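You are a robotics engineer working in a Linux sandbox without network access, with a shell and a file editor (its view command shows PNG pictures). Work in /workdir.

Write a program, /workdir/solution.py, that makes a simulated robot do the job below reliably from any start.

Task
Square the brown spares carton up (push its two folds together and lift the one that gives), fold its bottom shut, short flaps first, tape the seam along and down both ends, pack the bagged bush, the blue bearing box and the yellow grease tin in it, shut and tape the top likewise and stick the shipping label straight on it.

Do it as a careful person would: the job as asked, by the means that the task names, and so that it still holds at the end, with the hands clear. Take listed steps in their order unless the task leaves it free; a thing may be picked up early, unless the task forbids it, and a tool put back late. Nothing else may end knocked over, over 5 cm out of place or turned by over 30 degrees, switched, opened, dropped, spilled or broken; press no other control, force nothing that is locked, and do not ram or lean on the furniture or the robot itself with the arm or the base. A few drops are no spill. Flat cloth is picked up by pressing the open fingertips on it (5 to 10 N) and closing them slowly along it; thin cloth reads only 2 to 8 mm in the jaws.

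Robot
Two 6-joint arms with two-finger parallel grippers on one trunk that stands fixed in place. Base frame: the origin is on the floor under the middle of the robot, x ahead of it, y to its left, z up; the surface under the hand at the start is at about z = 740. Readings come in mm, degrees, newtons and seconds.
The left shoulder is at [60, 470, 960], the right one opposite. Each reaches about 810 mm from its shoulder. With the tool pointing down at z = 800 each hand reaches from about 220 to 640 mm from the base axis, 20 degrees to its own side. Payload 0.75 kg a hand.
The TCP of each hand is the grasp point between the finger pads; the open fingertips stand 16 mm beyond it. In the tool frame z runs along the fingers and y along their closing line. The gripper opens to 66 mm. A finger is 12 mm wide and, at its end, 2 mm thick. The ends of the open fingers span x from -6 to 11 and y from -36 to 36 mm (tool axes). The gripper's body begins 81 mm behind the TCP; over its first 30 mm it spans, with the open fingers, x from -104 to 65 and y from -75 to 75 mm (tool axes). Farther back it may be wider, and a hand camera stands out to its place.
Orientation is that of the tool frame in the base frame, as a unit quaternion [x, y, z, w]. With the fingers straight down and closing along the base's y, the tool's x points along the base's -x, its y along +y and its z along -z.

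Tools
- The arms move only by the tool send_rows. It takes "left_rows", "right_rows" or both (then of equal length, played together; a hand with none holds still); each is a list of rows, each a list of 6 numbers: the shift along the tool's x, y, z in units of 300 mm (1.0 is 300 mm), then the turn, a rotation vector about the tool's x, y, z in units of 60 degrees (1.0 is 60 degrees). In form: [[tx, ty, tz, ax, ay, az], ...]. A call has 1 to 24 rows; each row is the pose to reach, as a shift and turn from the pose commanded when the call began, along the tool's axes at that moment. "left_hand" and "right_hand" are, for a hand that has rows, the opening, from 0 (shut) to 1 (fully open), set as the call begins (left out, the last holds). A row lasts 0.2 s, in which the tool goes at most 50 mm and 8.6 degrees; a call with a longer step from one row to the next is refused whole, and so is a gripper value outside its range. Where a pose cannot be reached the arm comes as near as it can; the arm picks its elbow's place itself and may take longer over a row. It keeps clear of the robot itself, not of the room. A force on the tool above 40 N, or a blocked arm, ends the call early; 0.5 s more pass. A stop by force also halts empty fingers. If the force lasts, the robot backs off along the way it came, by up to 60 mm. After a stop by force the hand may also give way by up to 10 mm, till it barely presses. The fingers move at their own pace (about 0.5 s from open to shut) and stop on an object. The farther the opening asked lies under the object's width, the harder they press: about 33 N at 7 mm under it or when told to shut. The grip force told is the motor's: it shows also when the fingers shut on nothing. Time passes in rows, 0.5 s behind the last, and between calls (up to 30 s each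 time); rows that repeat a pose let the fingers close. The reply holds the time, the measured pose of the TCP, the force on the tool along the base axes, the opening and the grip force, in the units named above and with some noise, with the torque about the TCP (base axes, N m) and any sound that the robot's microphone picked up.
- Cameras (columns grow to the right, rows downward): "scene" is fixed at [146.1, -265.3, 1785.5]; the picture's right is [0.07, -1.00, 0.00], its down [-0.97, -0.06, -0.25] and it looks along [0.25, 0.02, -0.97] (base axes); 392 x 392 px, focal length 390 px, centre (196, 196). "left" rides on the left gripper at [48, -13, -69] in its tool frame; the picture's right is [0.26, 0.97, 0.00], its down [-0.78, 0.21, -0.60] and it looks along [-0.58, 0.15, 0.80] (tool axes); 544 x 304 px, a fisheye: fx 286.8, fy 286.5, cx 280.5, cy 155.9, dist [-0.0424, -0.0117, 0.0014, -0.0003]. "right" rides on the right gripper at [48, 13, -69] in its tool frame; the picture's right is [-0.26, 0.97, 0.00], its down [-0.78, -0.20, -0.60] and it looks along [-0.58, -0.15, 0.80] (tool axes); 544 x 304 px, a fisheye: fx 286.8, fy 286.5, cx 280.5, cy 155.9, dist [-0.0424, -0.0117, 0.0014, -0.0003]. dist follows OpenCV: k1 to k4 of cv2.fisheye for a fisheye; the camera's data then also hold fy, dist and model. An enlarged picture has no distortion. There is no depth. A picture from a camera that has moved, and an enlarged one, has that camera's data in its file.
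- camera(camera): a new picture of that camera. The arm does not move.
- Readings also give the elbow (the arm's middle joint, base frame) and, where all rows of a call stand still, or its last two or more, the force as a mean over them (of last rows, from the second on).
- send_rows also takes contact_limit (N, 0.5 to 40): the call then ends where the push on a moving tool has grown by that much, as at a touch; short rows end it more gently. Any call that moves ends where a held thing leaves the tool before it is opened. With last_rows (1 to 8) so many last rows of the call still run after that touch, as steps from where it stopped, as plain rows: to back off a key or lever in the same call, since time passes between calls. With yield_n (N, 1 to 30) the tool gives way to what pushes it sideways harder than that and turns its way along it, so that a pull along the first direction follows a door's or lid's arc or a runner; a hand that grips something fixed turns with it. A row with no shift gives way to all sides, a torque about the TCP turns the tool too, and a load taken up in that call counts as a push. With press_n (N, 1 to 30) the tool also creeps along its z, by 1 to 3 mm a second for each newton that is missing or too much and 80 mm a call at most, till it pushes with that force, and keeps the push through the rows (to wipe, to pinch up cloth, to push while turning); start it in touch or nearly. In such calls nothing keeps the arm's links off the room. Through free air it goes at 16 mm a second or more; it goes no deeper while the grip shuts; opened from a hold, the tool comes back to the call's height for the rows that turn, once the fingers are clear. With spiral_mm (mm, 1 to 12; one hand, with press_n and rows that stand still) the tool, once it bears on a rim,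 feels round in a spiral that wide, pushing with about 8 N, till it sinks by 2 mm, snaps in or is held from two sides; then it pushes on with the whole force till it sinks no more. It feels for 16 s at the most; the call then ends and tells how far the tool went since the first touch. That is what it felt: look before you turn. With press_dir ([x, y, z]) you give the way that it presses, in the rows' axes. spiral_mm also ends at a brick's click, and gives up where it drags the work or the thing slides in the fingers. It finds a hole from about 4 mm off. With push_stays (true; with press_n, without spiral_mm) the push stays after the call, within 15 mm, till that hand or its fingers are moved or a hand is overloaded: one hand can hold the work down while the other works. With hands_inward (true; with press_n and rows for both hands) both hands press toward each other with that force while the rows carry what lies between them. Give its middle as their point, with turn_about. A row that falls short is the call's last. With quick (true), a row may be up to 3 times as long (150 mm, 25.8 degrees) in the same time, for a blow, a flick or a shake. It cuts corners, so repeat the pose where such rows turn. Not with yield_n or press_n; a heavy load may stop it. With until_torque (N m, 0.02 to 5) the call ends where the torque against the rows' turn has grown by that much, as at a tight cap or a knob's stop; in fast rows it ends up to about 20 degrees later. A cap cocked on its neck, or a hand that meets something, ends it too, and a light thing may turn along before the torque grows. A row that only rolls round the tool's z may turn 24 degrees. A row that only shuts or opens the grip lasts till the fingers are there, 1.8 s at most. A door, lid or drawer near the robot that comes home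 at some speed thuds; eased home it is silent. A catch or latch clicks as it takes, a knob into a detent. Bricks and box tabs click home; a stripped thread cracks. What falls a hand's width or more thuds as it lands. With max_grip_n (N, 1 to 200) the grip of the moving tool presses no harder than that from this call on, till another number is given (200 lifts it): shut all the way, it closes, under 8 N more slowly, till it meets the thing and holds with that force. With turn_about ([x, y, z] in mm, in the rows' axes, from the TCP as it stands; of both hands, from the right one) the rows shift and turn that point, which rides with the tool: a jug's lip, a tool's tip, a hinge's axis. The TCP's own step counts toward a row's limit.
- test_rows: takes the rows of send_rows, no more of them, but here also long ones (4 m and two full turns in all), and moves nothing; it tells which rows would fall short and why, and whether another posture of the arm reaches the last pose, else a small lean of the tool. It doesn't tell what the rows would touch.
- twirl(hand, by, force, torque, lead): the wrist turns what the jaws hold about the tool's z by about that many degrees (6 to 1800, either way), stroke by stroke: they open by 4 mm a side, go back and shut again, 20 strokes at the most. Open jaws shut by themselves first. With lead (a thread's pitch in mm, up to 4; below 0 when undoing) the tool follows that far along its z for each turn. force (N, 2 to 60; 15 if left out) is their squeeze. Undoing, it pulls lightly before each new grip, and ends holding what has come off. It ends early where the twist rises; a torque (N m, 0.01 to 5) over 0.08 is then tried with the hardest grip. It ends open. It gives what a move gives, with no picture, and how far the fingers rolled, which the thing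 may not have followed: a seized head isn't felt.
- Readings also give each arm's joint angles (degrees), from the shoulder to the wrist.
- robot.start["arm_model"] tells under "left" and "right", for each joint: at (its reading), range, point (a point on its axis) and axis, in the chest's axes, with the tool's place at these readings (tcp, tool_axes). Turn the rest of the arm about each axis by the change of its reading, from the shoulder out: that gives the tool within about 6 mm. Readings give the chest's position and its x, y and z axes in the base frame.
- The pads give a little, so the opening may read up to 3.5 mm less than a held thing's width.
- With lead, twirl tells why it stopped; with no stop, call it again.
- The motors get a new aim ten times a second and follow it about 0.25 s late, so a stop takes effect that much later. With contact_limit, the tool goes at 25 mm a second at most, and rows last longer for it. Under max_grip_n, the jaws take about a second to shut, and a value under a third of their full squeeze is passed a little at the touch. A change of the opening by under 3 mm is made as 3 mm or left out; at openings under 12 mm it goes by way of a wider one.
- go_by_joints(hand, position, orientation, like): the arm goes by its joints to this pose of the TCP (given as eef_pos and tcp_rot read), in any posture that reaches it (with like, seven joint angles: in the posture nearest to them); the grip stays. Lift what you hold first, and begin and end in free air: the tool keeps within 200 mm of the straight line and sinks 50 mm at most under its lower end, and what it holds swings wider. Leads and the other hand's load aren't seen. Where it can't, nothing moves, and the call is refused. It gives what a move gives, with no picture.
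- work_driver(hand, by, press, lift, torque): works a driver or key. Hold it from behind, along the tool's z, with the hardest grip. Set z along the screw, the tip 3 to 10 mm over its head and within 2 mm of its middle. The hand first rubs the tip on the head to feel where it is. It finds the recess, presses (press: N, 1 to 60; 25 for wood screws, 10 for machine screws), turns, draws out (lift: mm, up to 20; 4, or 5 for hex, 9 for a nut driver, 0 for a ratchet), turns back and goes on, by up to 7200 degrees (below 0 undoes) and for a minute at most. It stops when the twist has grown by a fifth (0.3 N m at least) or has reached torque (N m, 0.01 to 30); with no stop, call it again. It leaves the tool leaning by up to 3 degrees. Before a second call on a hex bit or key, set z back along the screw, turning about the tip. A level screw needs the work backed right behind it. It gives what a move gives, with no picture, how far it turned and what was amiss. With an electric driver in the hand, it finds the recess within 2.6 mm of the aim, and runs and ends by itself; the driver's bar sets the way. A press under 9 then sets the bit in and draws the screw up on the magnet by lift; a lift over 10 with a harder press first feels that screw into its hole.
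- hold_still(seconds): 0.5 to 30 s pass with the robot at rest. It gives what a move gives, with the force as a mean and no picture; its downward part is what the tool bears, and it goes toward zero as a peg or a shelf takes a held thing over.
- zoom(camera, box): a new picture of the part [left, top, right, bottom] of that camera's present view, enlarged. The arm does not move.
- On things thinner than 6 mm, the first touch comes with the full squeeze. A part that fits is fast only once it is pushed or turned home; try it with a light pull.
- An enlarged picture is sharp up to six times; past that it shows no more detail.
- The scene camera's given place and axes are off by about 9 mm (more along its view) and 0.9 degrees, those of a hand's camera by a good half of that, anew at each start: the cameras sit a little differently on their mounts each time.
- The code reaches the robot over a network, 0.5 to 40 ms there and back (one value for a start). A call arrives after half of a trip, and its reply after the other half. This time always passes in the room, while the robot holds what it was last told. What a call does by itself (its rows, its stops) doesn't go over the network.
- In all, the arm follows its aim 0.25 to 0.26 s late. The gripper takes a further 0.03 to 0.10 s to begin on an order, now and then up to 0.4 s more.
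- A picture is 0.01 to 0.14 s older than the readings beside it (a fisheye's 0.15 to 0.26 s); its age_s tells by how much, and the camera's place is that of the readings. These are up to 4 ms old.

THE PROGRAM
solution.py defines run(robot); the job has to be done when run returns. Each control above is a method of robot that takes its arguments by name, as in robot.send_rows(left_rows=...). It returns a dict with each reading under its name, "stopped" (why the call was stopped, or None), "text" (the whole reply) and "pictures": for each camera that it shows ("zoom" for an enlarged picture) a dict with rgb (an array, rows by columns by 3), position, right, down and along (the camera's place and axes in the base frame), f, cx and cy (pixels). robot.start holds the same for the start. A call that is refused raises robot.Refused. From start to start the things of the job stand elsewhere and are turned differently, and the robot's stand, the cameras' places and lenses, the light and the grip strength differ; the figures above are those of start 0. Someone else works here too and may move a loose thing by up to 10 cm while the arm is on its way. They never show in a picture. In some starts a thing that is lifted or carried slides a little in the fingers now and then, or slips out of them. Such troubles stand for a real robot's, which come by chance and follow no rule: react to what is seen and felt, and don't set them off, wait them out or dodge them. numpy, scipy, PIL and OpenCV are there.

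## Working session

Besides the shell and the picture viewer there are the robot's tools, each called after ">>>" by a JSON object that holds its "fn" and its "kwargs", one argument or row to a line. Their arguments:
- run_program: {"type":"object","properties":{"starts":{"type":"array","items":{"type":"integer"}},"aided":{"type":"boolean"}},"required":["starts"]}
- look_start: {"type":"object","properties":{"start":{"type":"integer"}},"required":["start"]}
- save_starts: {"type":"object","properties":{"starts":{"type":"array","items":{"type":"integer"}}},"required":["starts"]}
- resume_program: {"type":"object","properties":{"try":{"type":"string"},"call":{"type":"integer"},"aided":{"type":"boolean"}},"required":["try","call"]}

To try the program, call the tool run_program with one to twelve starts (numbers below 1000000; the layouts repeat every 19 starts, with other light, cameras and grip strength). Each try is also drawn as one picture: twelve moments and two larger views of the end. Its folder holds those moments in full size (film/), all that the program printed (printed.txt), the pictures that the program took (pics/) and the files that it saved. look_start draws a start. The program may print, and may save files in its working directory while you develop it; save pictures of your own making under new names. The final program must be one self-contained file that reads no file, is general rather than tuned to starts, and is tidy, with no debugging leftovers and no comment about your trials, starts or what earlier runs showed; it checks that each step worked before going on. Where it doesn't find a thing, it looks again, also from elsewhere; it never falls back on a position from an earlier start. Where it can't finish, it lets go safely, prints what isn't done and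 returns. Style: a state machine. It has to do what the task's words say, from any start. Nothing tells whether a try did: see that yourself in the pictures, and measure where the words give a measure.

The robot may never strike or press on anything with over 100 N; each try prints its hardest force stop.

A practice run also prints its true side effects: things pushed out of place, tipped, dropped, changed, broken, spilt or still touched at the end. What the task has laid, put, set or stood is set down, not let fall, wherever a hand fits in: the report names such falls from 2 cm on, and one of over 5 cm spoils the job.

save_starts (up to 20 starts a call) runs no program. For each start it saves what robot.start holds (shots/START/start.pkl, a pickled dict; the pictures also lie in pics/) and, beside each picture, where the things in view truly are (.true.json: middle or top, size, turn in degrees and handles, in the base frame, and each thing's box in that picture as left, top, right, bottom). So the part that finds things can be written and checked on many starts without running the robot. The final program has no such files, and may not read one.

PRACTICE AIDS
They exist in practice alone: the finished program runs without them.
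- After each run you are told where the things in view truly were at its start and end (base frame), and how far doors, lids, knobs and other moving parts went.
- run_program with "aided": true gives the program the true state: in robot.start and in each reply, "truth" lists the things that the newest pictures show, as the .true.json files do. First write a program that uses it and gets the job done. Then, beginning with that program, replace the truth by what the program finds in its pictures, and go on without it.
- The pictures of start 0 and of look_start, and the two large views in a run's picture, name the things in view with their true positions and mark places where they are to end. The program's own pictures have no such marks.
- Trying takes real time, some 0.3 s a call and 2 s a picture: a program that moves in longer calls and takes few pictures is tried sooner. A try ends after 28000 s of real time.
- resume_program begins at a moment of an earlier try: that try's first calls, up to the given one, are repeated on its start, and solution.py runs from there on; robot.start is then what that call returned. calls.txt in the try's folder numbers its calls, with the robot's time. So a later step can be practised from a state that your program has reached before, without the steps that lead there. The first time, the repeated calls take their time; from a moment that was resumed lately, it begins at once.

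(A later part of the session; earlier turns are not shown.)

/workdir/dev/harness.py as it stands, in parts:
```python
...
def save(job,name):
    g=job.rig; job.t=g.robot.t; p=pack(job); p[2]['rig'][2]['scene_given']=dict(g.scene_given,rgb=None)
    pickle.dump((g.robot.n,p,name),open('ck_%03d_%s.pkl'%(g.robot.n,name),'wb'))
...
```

>>> {"fn": "run_program", "kwargs": {
  "starts": [31,29,30,36,34,22,32,37,20,21],
  "aided": true
}}

```text
start 31: the program ran to its end; ended at 475 s after 298 calls; force stops 0; side effects: none; picture: runs/075_start31/film.png
truly, at the start (base frame, mm): brown spares carton middle [278.0, -240.0, 742.0], turned -89.0 degrees; bagged bush middle [275.0, 37.0, 760.0], turned -65.0 degrees; brown spares carton inside top [233.0, -241.0, 828.0], turned -89.0 degrees; blue bearing box middle [240.0, 118.0, 751.0], turned -20.0 degrees; yellow grease tin middle [332.0, 224.0, 755.0], turned 155.0 degrees; shipping label middle [378.0, 24.0, 815.0], turned -74.0 degrees; brown spares carton back top flap middle [376.0, -407.0, 752.0], turned to 0.0 degrees (shut 90.0, open 0.0); brown spares carton back wall middle [282.0, -410.0, 752.0], turned to 178.0 degrees (shut 90.0, open 0.0); carton leaflet middle [620.0, -392.0, 873.0], turned -91.0 degrees; label feeder middle [403.0, 31.0, 777.0], turned -74.0 degrees; brown spares carton front top flap middle [372.0, -237.0, 742.0], turned to 0.0 degrees (shut 90.0, open 0.0); red tape gun middle [341.0, -632.0, 769.0], turned 31.0 degrees; brown spares carton back bottom flap middle [188.0, -412.0, 752.0], turned to 0.0 degrees (shut 90.0, open 0.0); brown spares carton left top flap middle [367.0, -202.0, 749.0], turned to 0.0 degrees (shut 90.0, open 0.0); brown spares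 carton left wall middle [277.0, -205.0, 749.0], turned to 2.0 degrees (shut 90.0, open 0.0); brown spares carton front bottom flap middle [184.0, -242.0, 742.0], turned to 0.0 degrees (shut 90.0, open 0.0)
truly, at the end (base frame, mm): brown spares carton middle [286.0, -268.0, 876.0], turned -54.0 degrees; bagged bush middle [275.0, 37.0, 760.0], turned -65.0 degrees; brown spares carton inside top [357.0, -217.0, 921.0], turned -54.0 degrees; blue bearing box middle [240.0, 118.0, 751.0], turned -20.0 degrees; yellow grease tin middle [332.0, 224.0, 755.0], turned 155.0 degrees; shipping label middle [378.0, 24.0, 815.0], turned -74.0 degrees; red tape gun middle [400.0, -696.0, 769.0], turned 13.0 degrees
truly, parts that move: brown spares carton back top flap turns from 90 (shut) to 0 (open) degrees: 0 at the start, 0 to 3.8 on the way, 0.4 at the end; brown spares carton back wall turns from 90 (shut) to 0 (open) degrees: 178 at the start, 45 to 178 on the way, 92.1 at the end; brown spares carton front top flap turns from 90 (shut) to 0 (open) degrees: 0 at the start, -1.1 to 2.2 on the way, 1.1 at the end; brown spares carton back bottom flap turns from 90 (shut) to 0 (open) degrees: 0 at the start, 0 to 90.3 on the way, 90.3 at the end; brown spares carton left top flap turns from 90 (shut) to 0 (open) degrees: 0 at the start, 0 to 0 on the way, 0 at the end; brown spares carton left wall turns from 90 (shut) to 0 (open) degrees: 2 at the start, 2 to 135.1 on the way, 87.9 at the end; brown spares carton front bottom flap turns from 90 (shut) to 0 (open) degrees: 0 at the start, 0 to 90.3 on the way, 90.1 at the end; brown spares carton right bottom flap turns from 90 (shut) to 0 (open) degrees: -0 at the start, -0 to 172 on the way, 90.5 at the end
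turn_over: the arms find no clear way to turn the carton
pack: the arms find no clear way to turn the carton
pack: the arms find no clear way to turn the carton
pack: the arms find no clear way to turn the carton
pack: the arms find no clear way to turn the carton
pack: the arms find no clear way to turn the carton
Not done: pack the bagged bush; pack the blue bearing box; pack the yellow grease tin; shut and tape its top; stick the label on

start 29: the program ran to its end; ended at 847 s after 493 calls; force stops 0; side effects: none; picture: runs/075_start29/film.png
truly, at the start (base frame, mm): bagged bush middle [431.0, 41.0, 760.0], turned -36.0 degrees; brown spares carton inside top [425.0, -245.0, 828.0], turned -90.0 degrees; blue bearing box middle [551.0, 107.0, 751.0], turned -136.0 degrees; yellow grease tin middle [454.0, 125.0, 755.0], turned -27.0 degrees; shipping label middle [600.0, -20.0, 815.0], turned -90.0 degrees; green tote tag middle [370.0, 555.0, 783.0], turned -90.0 degrees; divider stand middle [483.0, 590.0, 753.0], turned -90.0 degrees; cross divider middle [535.0, 614.0, 768.0], turned 0.0 degrees; cross divider middle [535.0, 566.0, 768.0], turned 0.0 degrees; cross divider middle [535.0, 518.0, 768.0], turned 0.0 degrees; brown spares carton back wall middle [470.0, -415.0, 752.0], turned to 178.0 degrees (shut 90.0, open 0.0); brown spares carton back bottom flap middle [376.0, -415.0, 752.0], turned to 0.0 degrees (shut 90.0, open 0.0); brown spares carton back top flap middle [564.0, -415.0, 752.0], turned to 0.0 degrees (shut 90.0, open 0.0); brown spares carton front bottom flap middle [376.0, -245.0, 742.0], turned to 0.0 degrees (shut 90.0, open 0.0); brown spares carton left wall middle [470.0, -210.0, 749.0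], turned to 2.0 degrees (shut 90.0, open 0.0); brown spares carton left bottom flap middle [380.0, -210.0, 749.0], turned to 0.0 degrees (shut 90.0, open 0.0)
truly, at the end (base frame, mm): brown spares carton middle [478.0, -130.0, 792.0], turned -58.0 degrees; bagged bush middle [431.0, 41.0, 760.0], turned -36.0 degrees; blue bearing box middle [551.0, 107.0, 751.0], turned -136.0 degrees; yellow grease tin middle [454.0, 125.0, 755.0], turned -27.0 degrees; shipping label middle [600.0, -20.0, 815.0], turned -90.0 degrees; green tote tag middle [370.0, 555.0, 783.0], turned -90.0 degrees; cross divider middle [535.0, 518.0, 768.0], turned 0.0 degrees; divider stand middle [483.0, 590.0, 753.0], turned -90.0 degrees; cross divider middle [535.0, 566.0, 768.0], turned 0.0 degrees; cross divider middle [535.0, 614.0, 768.0], turned 0.0 degrees
truly, parts that move: brown spares carton back wall turns from 90 (shut) to 0 (open) degrees: 178 at the start, 45 to 178 on the way, 91.7 at the end; brown spares carton back bottom flap turns from 90 (shut) to 0 (open) degrees: 0 at the start, 0 to 90.3 on the way, 90.2 at the end; brown spares carton back top flap turns from 90 (shut) to 0 (open) degrees: 0 at the start, -13.6 to 2.4 on the way, 0.3 at the end; brown spares carton front bottom flap turns from 90 (shut) to 0 (open) degrees: 0 at the start, 0 to 90.3 on the way, 90 at the end; brown spares carton left wall turns from 90 (shut) to 0 (open) degrees: 2 at the start, 2 to 135.1 on the way, 88.3 at the end; brown spares carton left bottom flap turns from 90 (shut) to 0 (open) degrees: 0 at the start, 0 to 172 on the way, 89.9 at the end; brown spares carton front top flap turns from 90 (shut) to 0 (open) degrees: 0 at the start, -2.9 to 2.2 on the way, 0.3 at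 the end; brown spares carton left top flap turns from 90 (shut) to 0 (open) degrees: 0 at the start, 0 to 20 on the way, 6.2 at the end
tape: the roller is stuck on the seam
check_tape: the tape does not cover the seam and both ends
pack: the left hand cannot reach [561. 103. 807.]
pack: the left hand cannot reach [559. 101. 805.]
pack: the left hand cannot reach [561. 101. 805.]
pack: the left hand cannot reach [560. 101. 805.]
pack: the left hand cannot reach [560. 101. 805.]
Not done: pack the blue bearing box; pack the yellow grease tin; shut and tape its top; stick the label on

start 30: the program ran to its end; ended at 683 s after 456 calls; force stops 0; side effects: none; picture: runs/075_start30/film.png
truly, at the start (base frame, mm): brown spares carton middle [453.0, -194.0, 742.0], turned -89.0 degrees; bagged bush middle [462.0, 65.0, 760.0], turned 175.0 degrees; brown spares carton inside top [408.0, -195.0, 828.0], turned -89.0 degrees; blue bearing box middle [306.0, 42.0, 751.0], turned -150.0 degrees; yellow grease tin middle [328.0, 161.0, 755.0], turned -43.0 degrees; shipping label middle [588.0, 9.0, 815.0], turned -71.0 degrees; brown spares carton left bottom flap middle [362.0, -161.0, 749.0], turned to 0.0 degrees (shut 90.0, open 0.0); brown spares carton front bottom flap middle [359.0, -196.0, 742.0], turned to 0.0 degrees (shut 90.0, open 0.0); brown spares carton left wall middle [452.0, -159.0, 749.0], turned to 2.0 degrees (shut 90.0, open 0.0); brown spares carton back bottom flap middle [362.0, -366.0, 752.0], turned to 0.0 degrees (shut 90.0, open 0.0); brown spares carton left top flap middle [542.0, -157.0, 749.0], turned to 0.0 degrees (shut 90.0, open 0.0); brown spares carton back wall middle [456.0, -364.0, 752.0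], turned to 178.0 degrees (shut 90.0, open 0.0); brown spares carton front top flap middle [547.0, -192.0, 742.0], turned to 0.0 degrees (shut 90.0, open 0.0); brown spares carton back top flap middle [550.0, -362.0, 752.0], turned to 0.0 degrees (shut 90.0, open 0.0); label feeder middle [612.0, 17.0, 777.0], turned -71.0 degrees
truly, at the end (base frame, mm): brown spares carton middle [456.0, -144.0, 792.0], turned -61.0 degrees; bagged bush middle [345.0, -190.0, 765.0], turned -73.0 degrees; brown spares carton inside top [380.0, -187.0, 748.0], turned -61.0 degrees; blue bearing box middle [409.0, -179.0, 756.0], turned 164.0 degrees; yellow grease tin middle [367.0, -232.0, 761.0], turned 169.0 degrees; shipping label middle [588.0, 9.0, 815.0], turned -71.0 degrees; cross divider middle [485.0, 568.0, 768.0], turned 0.0 degrees; cross divider middle [485.0, 616.0, 768.0], turned 0.0 degrees; divider stand middle [433.0, 640.0, 753.0], turned -90.0 degrees
truly, parts that move: brown spares carton left bottom flap turns from 90 (shut) to 0 (open) degrees: 0 at the start, 0 to 172 on the way, 89.7 at the end; brown spares carton front bottom flap turns from 90 (shut) to 0 (open) degrees: 0 at the start, 0 to 90.3 on the way, 90 at the end; brown spares carton left wall turns from 90 (shut) to 0 (open) degrees: 2 at the start, 2 to 135 on the way, 88.3 at the end; brown spares carton back bottom flap turns from 90 (shut) to 0 (open) degrees: 0 at the start, 0 to 90.3 on the way, 90 at the end; brown spares carton left top flap turns from 90 (shut) to 0 (open) degrees: 0 at the start, 0 to 172 on the way, 91.7 at the end; brown spares carton back wall turns from 90 (shut) to 0 (open) degrees: 178 at the start, 45 to 178 on the way, 91.7 at the end; brown spares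 carton front top flap turns from 90 (shut) to 0 (open) degrees: 0 at the start, -0.3 to 1.1 on the way, 1.1 at the end; brown spares carton back top flap turns from 90 (shut) to 0 (open) degrees: 0 at the start, 0 to 2 on the way, 0.3 at the end
ready_gun: there is no way to lead the tape gun over the carton
ready_gun: there is no way to lead the tape gun over the carton
ready_gun: there is no way to lead the tape gun over the carton
ready_gun: there is no way to lead the tape gun over the carton
ready_gun: there is no way to lead the tape gun over the carton
Not done: shut and tape its top; stick the label on

start 36: the program ran to its end; ended at 1563 s after 920 calls; force stops 0; side effects: none; picture: runs/075_start36/film.png
truly, at the start (base frame, mm): brown spares carton middle [405.0, -205.0, 742.0], turned -81.0 degrees; bagged bush middle [307.0, -25.0, 760.0], turned 156.0 degrees; brown spares carton inside top [361.0, -212.0, 828.0], turned -81.0 degrees; blue bearing box middle [303.0, 199.0, 751.0], turned -69.0 degrees; yellow grease tin middle [389.0, 64.0, 755.0], turned 44.0 degrees; shipping label middle [559.0, -54.0, 815.0], turned -93.0 degrees; brown spares carton left bottom flap middle [311.0, -184.0, 749.0], turned to 0.0 degrees (shut 90.0, open 0.0); brown spares carton front bottom flap middle [313.0, -219.0, 742.0], turned to 0.0 degrees (shut 90.0, open 0.0); brown spares carton left wall middle [400.0, -170.0, 749.0], turned to 2.0 degrees (shut 90.0, open 0.0); label feeder middle [585.0, -56.0, 777.0], turned -93.0 degrees; brown spares carton left top flap middle [489.0, -156.0, 749.0], turned to 0.0 degrees (shut 90.0, open 0.0); brown spares carton back bottom flap middle [339.0, -387.0, 752.0], turned to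 0.0 degrees (shut 90.0, open 0.0); brown spares carton back wall middle [432.0, -373.0, 752.0], turned to 178.0 degrees (shut 90.0, open 0.0); brown spares carton front top flap middle [498.0, -190.0, 742.0], turned to 0.0 degrees (shut 90.0, open 0.0); brown spares carton back top flap middle [524.0, -358.0, 752.0], turned to 0.0 degrees (shut 90.0, open 0.0)
truly, at the end (base frame, mm): brown spares carton middle [427.0, -144.0, 792.0], turned -62.0 degrees; shipping label middle [389.0, -177.0, 845.0], turned -154.0 degrees
truly, parts that move: brown spares carton left bottom flap turns from 90 (shut) to 0 (open) degrees: 0 at the start, 0 to 172 on the way, 89.7 at the end; brown spares carton front bottom flap turns from 90 (shut) to 0 (open) degrees: 0 at the start, -1.5 to 90.3 on the way, 90 at the end; brown spares carton left wall turns from 90 (shut) to 0 (open) degrees: 2 at the start, 2 to 135.1 on the way, 88.2 at the end; brown spares carton left top flap turns from 90 (shut) to 0 (open) degrees: 0 at the start, 0 to 172 on the way, 90.3 at the end; brown spares carton back bottom flap turns from 90 (shut) to 0 (open) degrees: 0 at the start, -1.5 to 90.3 on the way, 90 at the end; brown spares carton back wall turns from 90 (shut) to 0 (open) degrees: 178 at the start, 45 to 178 on the way, 91.8 at the end; brown spares carton front top flap turns from 90 (shut) to 0 (open) degrees: 0 at the start, -0.2 to 90.3 on the way, 90.2 at the end; brown spares carton back top flap turns from 90 (shut) to 0 (open) degrees: 0 at the start, 0 to 90.3 on the way, 89.9 at the end
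take_gun: stopped in row 9 (right hand): the held thing left the tool; the commanded pose is now the measured one
pack: the jaws missed the bagged bush
tape: the roller does not meet the carton's end
check_tape: the tape does not cover the seam and both ends
tape: the roller does not meet the carton's end
check_tape: the tape does not cover the seam and both ends
return_gun: stopped in row 1 (right hand): the held thing left the tool; the commanded pose is now the measured one
restore_gun: the right arm finds no clear way to do it
restore_gun: the right arm finds no clear way to do it
restore_gun: the right arm finds no clear way to do it
restore_gun: the right arm finds no clear way to do it
restore_gun: the tape gun is not to be made out
Done.

start 34: the program ran to its end; ended at 121 s after 158 calls; force stops 0; side effects: none; picture: runs/075_start34/film.png
truly, at the start (base frame, mm): brown spares carton middle [320.0, -45.0, 742.0], turned -90.0 degrees; bagged bush middle [311.0, 337.0, 760.0], turned 94.0 degrees; brown spares carton inside top [275.0, -45.0, 828.0], turned -90.0 degrees; blue bearing box middle [373.0, 262.0, 751.0], turned -104.0 degrees; yellow grease tin middle [337.0, 143.0, 755.0], turned -172.0 degrees; shipping label middle [450.0, 180.0, 815.0], turned -90.0 degrees; brown spares carton left wall middle [320.0, -10.0, 749.0], turned to 2.0 degrees (shut 90.0, open 0.0); brown spares carton left top flap middle [410.0, -10.0, 749.0], turned to 0.0 degrees (shut 90.0, open 0.0); label feeder middle [476.0, 180.0, 777.0], turned -90.0 degrees; brown spares carton front top flap middle [414.0, -45.0, 742.0], turned to 0.0 degrees (shut 90.0, open 0.0); brown spares carton left bottom flap middle [230.0, -10.0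, 749.0], turned to 0.0 degrees (shut 90.0, open 0.0); brown spares carton front bottom flap middle [226.0, -45.0, 742.0], turned to 0.0 degrees (shut 90.0, open 0.0); brown spares carton back wall middle [320.0, -215.0, 752.0], turned to 178.0 degrees (shut 90.0, open 0.0); brown spares carton back top flap middle [414.0, -215.0, 752.0], turned to 0.0 degrees (shut 90.0, open 0.0); brown spares carton back bottom flap middle [226.0, -215.0, 752.0], turned to 0.0 degrees (shut 90.0, open 0.0); carton leaflet middle [709.0, -150.0, 873.0], turned -90.0 degrees
truly, at the end (base frame, mm): brown spares carton middle [320.0, -45.0, 742.0], turned -90.0 degrees; bagged bush middle [311.0, 337.0, 760.0], turned 94.0 degrees; brown spares carton inside top [275.0, -45.0, 828.0], turned -90.0 degrees; blue bearing box middle [373.0, 262.0, 751.0], turned -104.0 degrees; yellow grease tin middle [337.0, 143.0, 755.0], turned -172.0 degrees; shipping label middle [450.0, 180.0, 815.0], turned -90.0 degrees; cross divider middle [385.0, 718.0, 768.0], turned 0.0 degrees; green tote tag middle [220.0, 755.0, 783.0], turned -90.0 degrees; cross divider middle [385.0, 766.0, 768.0], turned 0.0 degrees; red tape gun middle [349.0, -466.0, 769.0], turned 10.0 degrees; divider stand middle [333.0, 790.0, 753.0], turned -90.0 degrees; label feeder middle [476.0, 180.0, 777.0], turned -90.0 degrees
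truly, parts that move: brown spares carton left wall turns from 90 (shut) to 0 (open) degrees: 2 at the start, 2 to 2 on the way, 2 at the end; brown spares carton left top flap turns from 90 (shut) to 0 (open) degrees: 0 at the start, 0 to 0 on the way, 0 at the end; brown spares carton front top flap turns from 90 (shut) to 0 (open) degrees: 0 at the start, 0 to 0 on the way, 0 at the end; brown spares carton left bottom flap turns from 90 (shut) to 0 (open) degrees: 0 at the start, 0 to 0 on the way, 0 at the end; brown spares carton front bottom flap turns from 90 (shut) to 0 (open) degrees: 0 at the start, 0 to 0 on the way, 0 at the end; brown spares carton back wall turns from 90 (shut) to 0 (open) degrees: 178 at the start, 178 to 178 on the way, 178 at the end; brown spares carton back top flap turns from 90 (shut) to 0 (open) degrees: 0 at the start, 0 to 0 on the way, 0 at the end; brown spares carton back bottom flap turns from 90 (shut) to 0 (open) degrees: 0 at the start, 0 to 0 on the way, 0 at the end
survey: the tape gun is not to be made out
survey: the tape gun is not to be made out
survey: the tape gun is not to be made out
survey: the tape gun is not to be made out
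survey: the tape gun is not to be made out
Not done: square the carton; shut and tape its bottom; pack the bagged bush; pack the blue bearing box; pack the yellow grease tin; shut and tape its top; stick the label on

start 22: the program ran to its end; ended at 1087 s after 661 calls; force stops 0; side effects: none; picture: runs/075_start22/film.png
truly, at the start (base frame, mm): brown spares carton middle [420.0, -95.0, 742.0], turned -90.0 degrees; bagged bush middle [327.0, 292.0, 760.0], turned -130.0 degrees; brown spares carton inside top [375.0, -95.0, 828.0], turned -90.0 degrees; blue bearing box middle [441.0, 125.0, 751.0], turned -31.0 degrees; yellow grease tin middle [447.0, 219.0, 755.0], turned 13.0 degrees; shipping label middle [550.0, 130.0, 815.0], turned -90.0 degrees; brown spares carton front bottom flap middle [326.0, -95.0, 742.0], turned to 0.0 degrees (shut 90.0, open 0.0); brown spares carton left bottom flap middle [330.0, -60.0, 749.0], turned to 0.0 degrees (shut 90.0, open 0.0); brown spares carton back bottom flap middle [326.0, -265.0, 752.0], turned to 0.0 degrees (shut 90.0, open 0.0); brown spares carton left wall middle [420.0, -60.0, 749.0], turned to 2.0 degrees (shut 90.0, open 0.0); brown spares carton back wall middle [420.0, -265.0, 752.0], turned to 178.0 degrees (shut 90.0, open 0.0); label feeder middle [576.0, 130.0, 777.0], turned -90.0 degrees; brown spares carton left top flap middle [510.0, -60.0, 749.0], turned to 0.0 degrees (shut 90.0, open 0.0); brown spares carton front top flap middle [514.0, -95.0, 742.0], turned to 0.0 degrees (shut 90.0, open 0.0); brown spares carton back top flap middle [514.0, -265.0, 752.0], turned to 0.0 degrees (shut 90.0, open 0.0)
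truly, at the end (base frame, mm): brown spares carton middle [458.0, -144.0, 792.0], turned -60.0 degrees; shipping label middle [345.0, -217.0, 846.0], turned -150.0 degrees
truly, parts that move: brown spares carton front bottom flap turns from 90 (shut) to 0 (open) degrees: 0 at the start, 0 to 90.3 on the way, 90 at the end; brown spares carton left bottom flap turns from 90 (shut) to 0 (open) degrees: 0 at the start, 0 to 172 on the way, 89.7 at the end; brown spares carton back bottom flap turns from 90 (shut) to 0 (open) degrees: 0 at the start, 0 to 90.3 on the way, 90 at the end; brown spares carton left wall turns from 90 (shut) to 0 (open) degrees: 2 at the start, 2 to 135.1 on the way, 87.9 at the end; brown spares carton back wall turns from 90 (shut) to 0 (open) degrees: 178 at the start, 45 to 178 on the way, 92.1 at the end; brown spares carton left top flap turns from 90 (shut) to 0 (open) degrees: 0 at the start, 0 to 172 on the way, 90.5 at the end; brown spares carton front top flap turns from 90 (shut) to 0 (open) degrees: 0 at the start, -0.8 to 90.3 on the way, 90.2 at the end; brown spares carton back top flap turns from 90 (shut) to 0 (open) degrees: 0 at the start, 0 to 90.3 on the way, 89.8 at the end
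pack: the jaws missed the blue bearing box
tape: stopped in row 5 (right hand): the arm was blocked; the commanded pose is now the measured one
check_tape: the tape does not cover the seam and both ends
Done.

start 32: the program ran to its end; ended at 1109 s after 664 calls; force stops 0; side effects: none; picture: runs/075_start32/film.png
truly, at the start (base frame, mm): brown spares carton middle [370.0, -145.0, 742.0], turned -90.0 degrees; bagged bush middle [369.0, 117.0, 760.0], turned 138.0 degrees; brown spares carton inside top [325.0, -145.0, 828.0], turned -90.0 degrees; blue bearing box middle [284.0, 238.0, 751.0], turned -159.0 degrees; yellow grease tin middle [261.0, 49.0, 755.0], turned -103.0 degrees; shipping label middle [500.0, 80.0, 815.0], turned -90.0 degrees; brown spares carton back wall middle [370.0, -315.0, 752.0], turned to 178.0 degrees (shut 90.0, open 0.0); brown spares carton left wall middle [370.0, -110.0, 749.0], turned to 2.0 degrees (shut 90.0, open 0.0); label feeder middle [526.0, 80.0, 777.0], turned -90.0 degrees; brown spares carton back bottom flap middle [276.0, -315.0, 752.0], turned to 0.0 degrees (shut 90.0, open 0.0); brown spares carton front bottom flap middle [276.0, -145.0, 742.0], turned to 0.0 degrees (shut 90.0, open 0.0); brown spares carton left bottom flap middle [280.0, -110.0, 749.0], turned to 0.0 degrees (shut 90.0, open 0.0); brown spares carton back top flap middle [464.0, -315.0, 752.0], turned to 0.0 degrees (shut 90.0, open 0.0); brown spares carton front top flap middle [464.0, -145.0, 742.0], turned to 0.0 degrees (shut 90.0, open 0.0); brown spares carton left top flap middle [460.0, -110.0, 749.0], turned to 0.0 degrees (shut 90.0, open 0.0); red tape gun middle [399.0, -566.0, 769.0],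 turned 10.0 degrees
truly, at the end (base frame, mm): brown spares carton middle [442.0, -144.0, 792.0], turned -63.0 degrees; shipping label middle [330.0, -207.0, 845.0], turned -154.0 degrees; red tape gun middle [413.0, -561.0, 769.0], turned 10.0 degrees
truly, parts that move: brown spares carton back wall turns from 90 (shut) to 0 (open) degrees: 178 at the start, 45 to 178 on the way, 91.9 at the end; brown spares carton left wall turns from 90 (shut) to 0 (open) degrees: 2 at the start, 2 to 135 on the way, 88.1 at the end; brown spares carton back bottom flap turns from 90 (shut) to 0 (open) degrees: 0 at the start, 0 to 90.3 on the way, 90 at the end; brown spares carton front bottom flap turns from 90 (shut) to 0 (open) degrees: 0 at the start, 0 to 90.3 on the way, 90 at the end; brown spares carton left bottom flap turns from 90 (shut) to 0 (open) degrees: 0 at the start, 0 to 172 on the way, 89.7 at the end; brown spares carton back top flap turns from 90 (shut) to 0 (open) degrees: 0 at the start, -0.3 to 90.4 on the way, 89.9 at the end; brown spares carton front top flap turns from 90 (shut) to 0 (open) degrees: 0 at the start, -0.1 to 90.4 on the way, 90.3 at the end; brown spares carton left top flap turns from 90 (shut) to 0 (open) degrees: 0 at the start, -0.1 to 172 on the way, 92.3 at the end
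tape: the roller does not meet the carton's end
check_tape: the tape does not cover the seam and both ends
Done.

start 37: the program ran to its end; ended at 974 s after 612 calls; force stops 0; side effects: none; picture: runs/075_start37/film.png
truly, at the start (base frame, mm): brown spares carton middle [380.0, -111.0, 742.0], turned -80.0 degrees; bagged bush middle [367.0, 85.0, 760.0], turned -115.0 degrees; brown spares carton inside top [336.0, -118.0, 828.0], turned -80.0 degrees; blue bearing box middle [273.0, 157.0, 751.0], turned -152.0 degrees; yellow grease tin middle [394.0, 191.0, 755.0], turned 133.0 degrees; shipping label middle [535.0, 135.0, 815.0], turned -120.0 degrees; label feeder middle [558.0, 122.0, 777.0], turned -120.0 degrees; brown spares carton left bottom flap middle [285.0, -92.0, 749.0], turned to 0.0 degrees (shut 90.0, open 0.0); brown spares carton front bottom flap middle [288.0, -127.0, 742.0], turned to 0.0 degrees (shut 90.0, open 0.0); brown spares carton left wall middle [374.0, -76.0, 749.0], turned to 2.0 degrees (shut 90.0, open 0.0); brown spares carton left top flap middle [462.0, -60.0, 749.0], turned to 0.0 degrees (shut 90.0, open 0.0); brown spares carton front top flap middle [472.0, -94.0, 742.0], turned to 0.0 degrees (shut 90.0, open 0.0); brown spares carton back bottom flap middle [318.0, -294.0, 752.0], turned to 0.0 degrees (shut 90.0, open 0.0); brown spares carton back wall middle [410.0, -278.0, 752.0], turned to 178.0 degrees (shut 90.0, open 0.0); brown spares carton back top flap middle [503.0, -261.0, 752.0], turned to 0.0 degrees (shut 90.0, open 0.0)
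truly, at the end (base frame, mm): brown spares carton middle [430.0, -147.0, 792.0], turned -62.0 degrees; blue bearing box middle [382.0, -178.0, 756.0], turned 162.0 degrees; yellow grease tin middle [341.0, -230.0, 761.0], turned -14.0 degrees; shipping label middle [535.0, 135.0, 815.0], turned -120.0 degrees; cross divider middle [435.0, 668.0, 768.0], turned 0.0 degrees; divider stand middle [383.0, 740.0, 753.0], turned -90.0 degrees
truly, parts that move: brown spares carton left bottom flap turns from 90 (shut) to 0 (open) degrees: 0 at the start, 0 to 172 on the way, 89.7 at the end; brown spares carton front bottom flap turns from 90 (shut) to 0 (open) degrees: 0 at the start, 0 to 90.3 on the way, 90 at the end; brown spares carton left wall turns from 90 (shut) to 0 (open) degrees: 2 at the start, 2 to 135.1 on the way, 88 at the end; brown spares carton left top flap turns from 90 (shut) to 0 (open) degrees: 0 at the start, 0 to 172 on the way, 90 at the end; brown spares carton front top flap turns from 90 (shut) to 0 (open) degrees: 0 at the start, -0.4 to 88.2 on the way, 52.1 at the end; brown spares carton back bottom flap turns from 90 (shut) to 0 (open) degrees: 0 at the start, 0 to 90.3 on the way, 90 at the end; brown spares carton back wall turns from 90 (shut) to 0 (open) degrees: 178 at the start, 45 to 178 on the way, 92 at the end; brown spares carton back top flap turns from 90 (shut) to 0 (open) degrees: 0 at the start, 0 to 90.3 on the way, 53.4 at the end
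square: the carton springs back from square
take_gun: stopped in row 9 (right hand): the held thing left the tool; the commanded pose is now the measured one
ready_gun: the tape gun is not to be made out
ready_gun: the tape gun is not to be made out
ready_gun: the tape gun is not to be made out
ready_gun: the tape gun is not to be made out
ready_gun: the tape gun is not to be made out
Not done: shut and tape its top; stick the label on

start 20: the program ran to its end; ended at 1026 s after 651 calls; force stops 0; side effects: none; picture: runs/075_start20/film.png
truly, at the start (base frame, mm): brown spares carton middle [407.0, -162.0, 742.0], turned -111.0 degrees; bagged bush middle [269.0, 177.0, 760.0], turned 1.0 degrees; brown spares carton inside top [365.0, -146.0, 828.0], turned -111.0 degrees; blue bearing box middle [232.0, -16.0, 751.0], turned -180.0 degrees; yellow grease tin middle [282.0, 89.0, 755.0], turned -171.0 degrees; shipping label middle [418.0, 45.0, 815.0], turned -91.0 degrees; label feeder middle [444.0, 45.0, 777.0], turned -91.0 degrees; brown spares carton back wall middle [347.0, -321.0, 752.0], turned to 178.0 degrees (shut 90.0, open 0.0); brown spares carton back bottom flap middle [259.0, -288.0, 752.0], turned to 0.0 degrees (shut 90.0, open 0.0); brown spares carton left bottom flap middle [335.0, -97.0, 749.0], turned to 0.0 degrees (shut 90.0, open 0.0); brown spares carton left wall middle [419.0, -129.0, 749.0], turned to 2.0 degrees (shut 90.0, open 0.0); brown spares carton front bottom flap middle [319.0, -129.0, 742.0], turned to 0.0 degrees (shut 90.0, open 0.0); brown spares carton back top flap middle [435.0, -354.0, 752.0], turned to 0.0 degrees (shut 90.0, open 0.0); brown spares carton front top flap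 middle [495.0, -195.0, 742.0], turned to 0.0 degrees (shut 90.0, open 0.0); brown spares carton left top flap middle [503.0, -161.0, 749.0], turned to 0.0 degrees (shut 90.0, open 0.0); carton leaflet middle [727.0, -214.0, 873.0], turned -86.0 degrees
truly, at the end (base frame, mm): brown spares carton middle [434.0, -166.0, 792.0], turned -67.0 degrees; shipping label middle [316.0, -220.0, 845.0], turned -158.0 degrees; red tape gun middle [439.0, -646.0, 769.0], turned 7.0 degrees
truly, parts that move: brown spares carton back wall turns from 90 (shut) to 0 (open) degrees: 178 at the start, 45 to 178 on the way, 92.1 at the end; brown spares carton back bottom flap turns from 90 (shut) to 0 (open) degrees: 0 at the start, 0 to 90.3 on the way, 90 at the end; brown spares carton left bottom flap turns from 90 (shut) to 0 (open) degrees: 0 at the start, 0 to 172 on the way, 89.7 at the end; brown spares carton left wall turns from 90 (shut) to 0 (open) degrees: 2 at the start, 2 to 135 on the way, 87.9 at the end; brown spares carton front bottom flap turns from 90 (shut) to 0 (open) degrees: 0 at the start, 0 to 90.3 on the way, 90 at the end; brown spares carton back top flap turns from 90 (shut) to 0 (open) degrees: 0 at the start, 0 to 90.3 on the way, 89.9 at the end; brown spares carton front top flap turns from 90 (shut) to 0 (open) degrees: 0 at the start, -0.2 to 90.3 on the way, 90.2 at the end; brown spares carton left top flap turns from 90 (shut) to 0 (open) degrees: 0 at the start, 0 to 172 on the way, 90 at the end
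pack: stopped in row 5 (right hand): the held thing left the tool; the commanded pose is now the measured one
pack: the jaws missed the bagged bush
Done.

start 21: the program ran to its end; ended at 995 s after 614 calls; force stops 0; side effects: none; picture: runs/075_start21/film.png
truly, at the start (base frame, mm): brown spares carton middle [354.0, -200.0, 742.0], turned -99.0 degrees; bagged bush middle [319.0, 103.0, 760.0], turned -63.0 degrees; brown spares carton inside top [310.0, -193.0, 828.0], turned -99.0 degrees; blue bearing box middle [318.0, 8.0, 751.0], turned -166.0 degrees; yellow grease tin middle [414.0, 170.0, 755.0], turned -103.0 degrees; shipping label middle [454.0, 10.0, 815.0], turned -93.0 degrees; brown spares carton front top flap middle [446.0, -215.0, 742.0], turned to 0.0 degrees (shut 90.0, open 0.0); brown spares carton left top flap middle [448.0, -179.0, 749.0], turned to 0.0 degrees (shut 90.0, open 0.0); brown spares carton left wall middle [359.0, -165.0, 749.0], turned to 2.0 degrees (shut 90.0, open 0.0); brown spares carton back wall middle [327.0, -368.0, 752.0], turned to 178.0 degrees (shut 90.0, open 0.0); brown spares carton back top flap middle [420.0, -383.0, 752.0], turned to 0.0 degrees (shut 90.0, open 0.0); brown spares carton front bottom flap middle [261.0, -185.0, 742.0], turned to 0.0 degrees (shut 90.0, open 0.0); brown spares carton left bottom flap middle [270.0, -151.0, 749.0], turned to 0.0 degrees (shut 90.0, open 0.0); carton leaflet middle [643.0, -319.0, 873.0], turned -91.0 degrees; brown spares carton back bottom flap middle [234.0, -353.0, 752.0], turned to 0.0 degrees (shut 90.0, open 0.0); label feeder middle [480.0, 9.0, 777.0], turned -93.0 degrees
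truly, at the end (base frame, mm): brown spares carton middle [419.0, -149.0, 792.0], turned -64.0 degrees; shipping label middle [307.0, -213.0, 845.0], turned -155.0 degrees; red tape gun middle [355.0, -628.0, 769.0], turned -8.0 degrees
truly, parts that move: brown spares carton front top flap turns from 90 (shut) to 0 (open) degrees: 0 at the start, -0.6 to 90.3 on the way, 90.2 at the end; brown spares carton left top flap turns from 90 (shut) to 0 (open) degrees: 0 at the start, 0 to 172 on the way, 90.4 at the end; brown spares carton left wall turns from 90 (shut) to 0 (open) degrees: 2 at the start, 2 to 135.1 on the way, 88.3 at the end; brown spares carton back wall turns from 90 (shut) to 0 (open) degrees: 178 at the start, 45 to 178 on the way, 91.7 at the end; brown spares carton back top flap turns from 90 (shut) to 0 (open) degrees: 0 at the start, -0.3 to 90.4 on the way, 89.9 at the end; brown spares carton front bottom flap turns from 90 (shut) to 0 (open) degrees: 0 at the start, 0 to 90.4 on the way, 90 at the end; brown spares carton left bottom flap turns from 90 (shut) to 0 (open) degrees: 0 at the start, 0 to 172 on the way, 89.7 at the end; brown spares carton back bottom flap turns from 90 (shut) to 0 (open) degrees: 0 at the start, 0 to 90.3 on the way, 90 at the end
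Done.
```

```bash
cd /workdir && for s in 36 37; do echo "--- $s"; grep -n -B7 -A8 "TROUBLE take_gun\|TROUBLE return_gun" runs/075_start$s/log.txt | grep -v "stance err\|STANCE" | cut -c1-190; done; grep -h "TAPE\|LABEL\|hangs\|TIPPED" runs/075_start*/log.txt | cut -c1-100 | tr '\n' ';' | sed 's/  */ /g'
```

```text
--- 36
143-   TRUTH  carton@[ 284 -227  876] y-54.0 t90 bbf=90 bw=92 fbf=90 lbf=90 lw=88 rbf=91 rw=88
144-CHOSE right look_from.make [30.   0.4  0.  -1. ] 5 [-41.  -3. 109.  26.  79.  -1.]
145-   GUN [ 474. -590.] 3
146-   gun 71 (340, -580, 960) 71
147-#211 at r p [ 403 -623  759] e [-0.1 -1.8  1.1] F [-6  2 11] w 45.1 q [-34  25 136 112  24  27]
148-  STOP #214 stopped in row 9 (right hand): the held thing left the tool; the commanded pose is now the measured one
149:TROUBLE take_gun stopped in row 9 (right hand): the held thing left the tool; the commanded pose is now the measured one | order:253 < play:307 < move:282 < take_gun:2241
150-== ready_gun #219 t 357
153-   TRUTH  carton@[ 284 -227  876] y-54.0 t90 pe gun@[ 312 -697  769] y-17.0 t0
154-ASTRAY [10.8  5.4  0.   0.   0.   7.2] 0
155-CHOSE turn (33, (22, -15, 0), array([ 64.,  14., 114., -18., -16.,  18.])) (17, (-28.0, 23, 23, 1), array([ -0.,  33.,  85.,  56., 103.,  20.]))
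156-#226 squeeze l p [281 -64 907] e [-2.4 -2.2  3.7] F [-9 14  0] w 0.0 q [ 64  26 110 -13 -24  12]
157-#226 squeeze r p [ 444 -293  898] e [-0.1 -2.8 -1.8] F [ 12 -12  -3] w 50.1 q [ 2 38 92 56 95 11]
--
636-# 807 [148.6 -52.   22. ] [-3.  0.] roller [ -1.6 141.1 -49.1] w 22.4 felt 0.7 L [ 67.  94. 120.]
637-# 808 [166.6 -52.   45. ] [0. 0.] roller [ -1.9 166.2 -50. ] w 22.4 felt -0.2 L [ 67.  94. 120.]
638-# 809 [172.6  50.   30. ] [0. 0.] roller [ -2.6 173.8  48.6] w 22.4 felt 0.2 L [ 67.  94. 120.]
639-# 810 [-190.7   45.     0. ] [0. 0.] roller [   2.8 -193.7   49. ] w 12.7 felt 0.6 L [ 67.  94. 120.]
640-   gun after False
641-== return_gun #811 t 1414
642-  STOP #812 stopped in row 1 (right hand): the held thing left the tool; the commanded pose is now the measured one
643:TROUBLE return_gun stopped in row 1 (right hand): the held thing left the tool; the commanded pose is now the measured one | order:253 < play:307 < move:282 < lay_gun_back:2115 < return_
644-== check_tape #816 t 1423
647-   TRUTH  carton@[ 429 -147  792] y-62.0 t90
648-CHOSE left look_from.make [ 0.   0.5 -0.9 -0.7] 2 [ 67.  11. 108.   3.  28. -13.]
649-CHOSE right look_from.make [60.  -0.2  1.  -0.7] 8 [-18.  41.  94.  55. 103.  -1.]
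650-TAPE [100. 100. 100.]
651-== restore_gun #824 t 1430
--- 37
416-   TRUTH  carton@[ 432 -145  792] y-65.0 t90 bbf=90 btf=90 bw=92 fbf=90 ftf=88 lbf=90 ltf=90 lw=88 rbf=90 rtf=90
417-CHOSE right look_from.make [90.   0.3 -0.5 -1. ] 5 [  5.  -7. 113. -14.  81.  13.]
418-   GUN [ 429. -581.] 9
419-   gun 59 (340, -580, 960) 69
420-#483 at r p [ 362 -621  758] e [-0.9 -1.8  0.2] F [-5  2 10] w 45.1 q [-43  23 141 107  28  26]
421-  STOP #488 stopped in row 9 (right hand): the held thing left the tool; the commanded pose is now the measured one
422:TROUBLE take_gun stopped in row 9 (right hand): the held thing left the tool; the commanded pose is now the measured one | order:253 < play:307 < move:282 < take_gun:2241
423-== ready_gun #493 t 805
426-   TRUTH  carton@[ 432 -145  792] y-65.0 t90
427-ASTRAY [ 2.5  1.1  0.   0.   0.  -3.2] 0
428-CHOSE turn (18, (22, -15, 315), array([ 59.,  26., 115., -30., -34.,  66.])) (14, (-28.0, 30, 30, 1), array([ -7.,  28., 108.,  62.,  83.,   9.]))
429-#500 squeeze l p [304 -56 823] e [3.2 0.3 2.5] F [-7 16  1] w 0.0 q [ 59  40 108 -26 -39  61]
430-#500 squeeze r p [ 414 -315  818] e [-2.2 -3.4 -1. ] F [  7 -14  -2] w 50.1 q [ -4  37 111  66  75  -2]
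TAPE [100. 100. 100.];TAPE [100. 100. 90.9]; LABEL true [1. 1.1 0. ] -1 0 [814.0, 816.0]; LABEL true [-1.5 1.9 0. ] 0 0 [814.0, 816.0];LABEL plan 133 1 -12 25 -41; LABEL true [-5.2 5.3 -1.2] 0 39 [900.0, 966.0]; hangs [-3. 3.8 0. -0. 0. 1.5];LABEL [-45. 1. 0. 0. 0. 89.1]; LABEL true [-40.5 -0. -4. ] -1 0 [845.0, 845.0];TAPE [100. 100. 100.];TAPE [100. 100. 100.]; LABEL true [-0.5 1.6 0. ] 0 0 [814.0, 816.0]; LABEL true [-3. 1.8 0. ] 1 0 [814.0, 816.0];LABEL plan 107 1 0 37 -41; LABEL true [-0.5 3.6 -0. ] 1 39 [898.0, 965.0]; hangs [-0.3 3.1 0. 0. -0. 2.3];LABEL [-44.9 -3.4 0. 0. 0. 88.9]; LABEL true [-40.7 -5.6 -4. ] -1 0 [845.0, 845.0];TAPE [100. 100. 100.];TAPE [0. 0. 0.];TAPE [100. 100. 100.]; LABEL true [ 1. -4.2 0. ] -1 0 [814.0, 816.0]; LABEL true [-2.5 -1.2 0. ] -1 0 [814.0, 816.0];LABEL plan 78 -1 0 25 -41; LABEL true [-4. 3.2 3.6] 0 39 [903.0, 969.0]; hangs [-1.9 6.8 0. 0. 0. 1.3];LABEL [-48.9 -0.5 0. 0. 0. 89. ]; LABEL true [-48.7 -4.9 -3. ] -1 0 [845.0, 847.0];TAPE [0. 0. 0.];TAPE [100. 100. 100.];TAPE [100. 100. 100.];TAPE [100. 100. 100.]; STANCE [ 354.3 -222. ] 35.5 share 0.99 400 TIPPED -180; STANCE [ 354.4 -222. ] 35.5 share 0.99 400 TIPPED -180; STANCE [ 354.3 -222.1] 35.4 share 0.98 400 TIPPED -180; STANCE [ 354.3 -222.1] 35.5 share 0.99 400 TIPPED -180; STANCE [ 354.4 -222. ] 35.5 share 0.99 400 TIPPED -180;TAPE [100. 100. 100.];TAPE [100. 0. 100.];TAPE [100. 100. 100.]; LABEL true [ 7. -0.6 0. ] 0 0 [814.0, 816.0]; LABEL true [ 6.5 -2.1 0. ] 0 0 [814.0, 816.0];LABEL plan 89 -1 0 25 -41; LABEL true [0.5 4.8 2.1] 0 39 [899.0, 965.0]; hangs [2.5 0.5 0. 0. 0. 1. ];LABEL [-42.8 -1.5 0. 0. 0. 89.4]; LABEL true [-34.8 -7.1 -4. ] -1 0 [845.0, 845.0];TAPE [100. 100. 100.];TAPE [100. 0. 100.];TAPE [100. 0. 100.];TAPE [100. 100. 100.]; LABEL true [-4. -2.9 0. ]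 0 0 [814.0, 816.0]; LABEL true [-4. -4.6 0. ] 0 0 [814.0, 816.0];LABEL plan 204 -1 -24 49 41; LABEL true [ 3.4 -5. 4.5] 1 38 [900.0, 965.0]; hangs [7.2 3.2 0. 0. 0. 4. ];LABEL [34.9 -6.8 0. 0. 0. 87.6]; LABEL true [33.3 -9.3 -4. ] -2 0 [844.0, 845.0];TAPE [100. 100. 100.];
```

```bash
cd /workdir && grep -h "STOP.*held thing" runs/073_start16/log.txt runs/075_start20/log.txt | cut -c1-80; for d in runs/073_start* runs/075_start*; do echo "$(basename $d): $(grep -h 'INHAND' $d/log.txt | awk '{print $NF}' | tr '\n' ' ') | $(grep -h 'gun in hand' $d/log.txt | sed 's/.*\] \[/[/' | tr -s ' ' | tr '\n' ' ')"; done | cut -c1-230; grep -n "21[1-6]\b" runs/075_start36/calls.txt | cut -c1-200 | head
```

```text
  STOP #493 stopped in row 8 (right hand): the held thing left the tool; the com
  STOP #303 stopped in row 5 (right hand): the held thing left the tool; the com
073_start1: 24.8  | [-1.6 0.1 2.3 2. 12.7 -0.6] 
073_start10:  | 
073_start11: 28.6 29.3  | [ 1.3 -1.1 1.5 0.8 0.8 0.5] [ 0.1 -2.4 1.8 1.3 1.1 0.5] 
073_start12:  | 
073_start15:  | 
073_start16: 33.5  | [ 0.9 -1. 0.5 -0.1 0.4 1.4] 
073_start17: 33.6 33.2  | [-2.2 0.1 -0.7 0.7 4.8 0.7] [-2.3 -2.8 3.4 1.2 2.1 0.5] 
073_start2: 32.7  | [ 1. -1.1 3.7 -0.2 3.9 -0.3] 
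073_start4: 32.8 33.2 33.7  | [-1. -2. 1.2 1. 1.5 0.6] [-1. -1. 4.7 1.1 3.9 -1.3] [-1.5 -1.3 1.2 1.2 1.2 0.3] 
073_start6: 31.5 31.1 30.4 30.6  | [ 0.6 -0.7 7. -0.3 6. -0.9] [-0.1 0.1 5.3 0.9 5.6 -0.9] [-0.3 -0.8 3.4 1. 3.1 -0.1] [ 0.5 -1.1 1.7 1.7 -1. 0.5] 
073_start8: 20.3  | [-4.2 -0.6 0.6 1. 13.2 -0. ] 
073_start9: 33.1 33.5  | [-0.7 -0.2 -0.7 0.7 8.7 0.2] [ 1.4 -3.1 5.5 0.7 3.3 -0.2] 
075_start20: 32.4 32.6  | [ 0.9 -1. 2. 0.4 -0.2 0.5] [ 1.4 -0.3 1.9 -0. 0.3 0.8] 
075_start21: 32.7 32.3  | [-1.8 -0.9 -0.9 0.1 0. 1.2] [-1.6 0.5 -1.4 0.5 0.5 -0.2] 
075_start22: 33.5 33.1 33.2  | [ 1. -2.5 2.2 1.1 7.7 0.7] [ 0.5 -1.1 1. 0.9 2.9 -0. ] [ 1. -2.1 4.7 0. 2.3 -0.4] 
075_start29: 32.4 32.2  | [ 0. -0.5 -0.1 0.6 -0.2 0.1] [ 0.2 -1.1 0.5 0.2 0.6 0.4] 
075_start30: 24.2  | [-0.9 -0.6 1. 0.7 0.4 0.2] 
075_start31: 33.2  | [-3.6 -2. 2. 1.9 5.8 0.8] 
075_start32: 28.7 28.9 29.0  | [-1.5 -2.1 2.3 1.7 3. 0.3] [-1.4 -3.1 3.5 2.4 7. 0.3] [-1. -2.8 2.4 1.6 0.7 0.5] 
075_start34:  | 
075_start36: 33.1 33.6 33.3 32.7  | [-3.6 -1.2 -1.8 1.2 1.8 -0. ] [-0.4 -2.1 6. 1.2 3.8 -0.7] [-1.7 -2.4 2.7 1.9 1.7 0.2] [-3.2 -1. -2.5 1.1 0.6 0.1] 
075_start37: 23.8  | [-1.9 -1.6 -0. 0.5 1.6 1.1] 
137:137 215.0 s send_rows
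138:138 215.9 s send_rows
211:211 341.0 s send_rows
212:212 342.9 s send_rows
213:213 344.3 s send_rows
214:214 347.1 s send_rows
215:215 348.4 s send_rows
216:216 350.1 s send_rows
708:708 1211.5 s send_rows
709:709 1212.6 s send_rows
```

```bash
cd /workdir && for s in 075_start37 075_start36 075_start34; do ls runs/$s/v*r.png | tail -4 | xargs -n1 basename | tr '\n' ' '; echo; done; grep -h "gun@" runs/075_start37/log.txt runs/075_start36/log.txt runs/073_start16/log.txt | sed 's/.*\(gun@[^t]*t[0-9]*\).*/\1/' | uniq | tr '\n' ';'; python3 - <<'EOF'
from PIL import Image
import glob
W=Image.new('RGB',(1632,608))
for i,s in enumerate(['075_start37','075_start36','075_start34']):
    fs=sorted(glob.glob(f'runs/{s}/v*r.png'))
    for j,f in enumerate(fs[-2:]): W.paste(Image.open(f),(544*i,304*j))
W.save('tmp/a.png')
EOF
```

```text
v603r.png v606r.png v608r.png v610r.png 
v860r.png v863r.png v866r.png v868r.png 
v149r.png v152r.png v154r.png v156r.png 
gun@[ 386 -597  769] y9.0 t0;gun@[ 390 -598  769] y9.0 t0;gun@[ 435 -604  769] y3.0 t0;gun@[ 312 -697  769] y-17.0 t0;gun@[ 386 -716  769] y10.0 t0;gun@[ 393 -723  769] y12.0 t0;gun@[ 404 -723  769] y12.0 t0;gun@[ 409 -723  769] y13.0 t0;gun@[ 460 -621  769] y30.0 t0;gun@[ 462 -622  769] y30.0 t0;
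```

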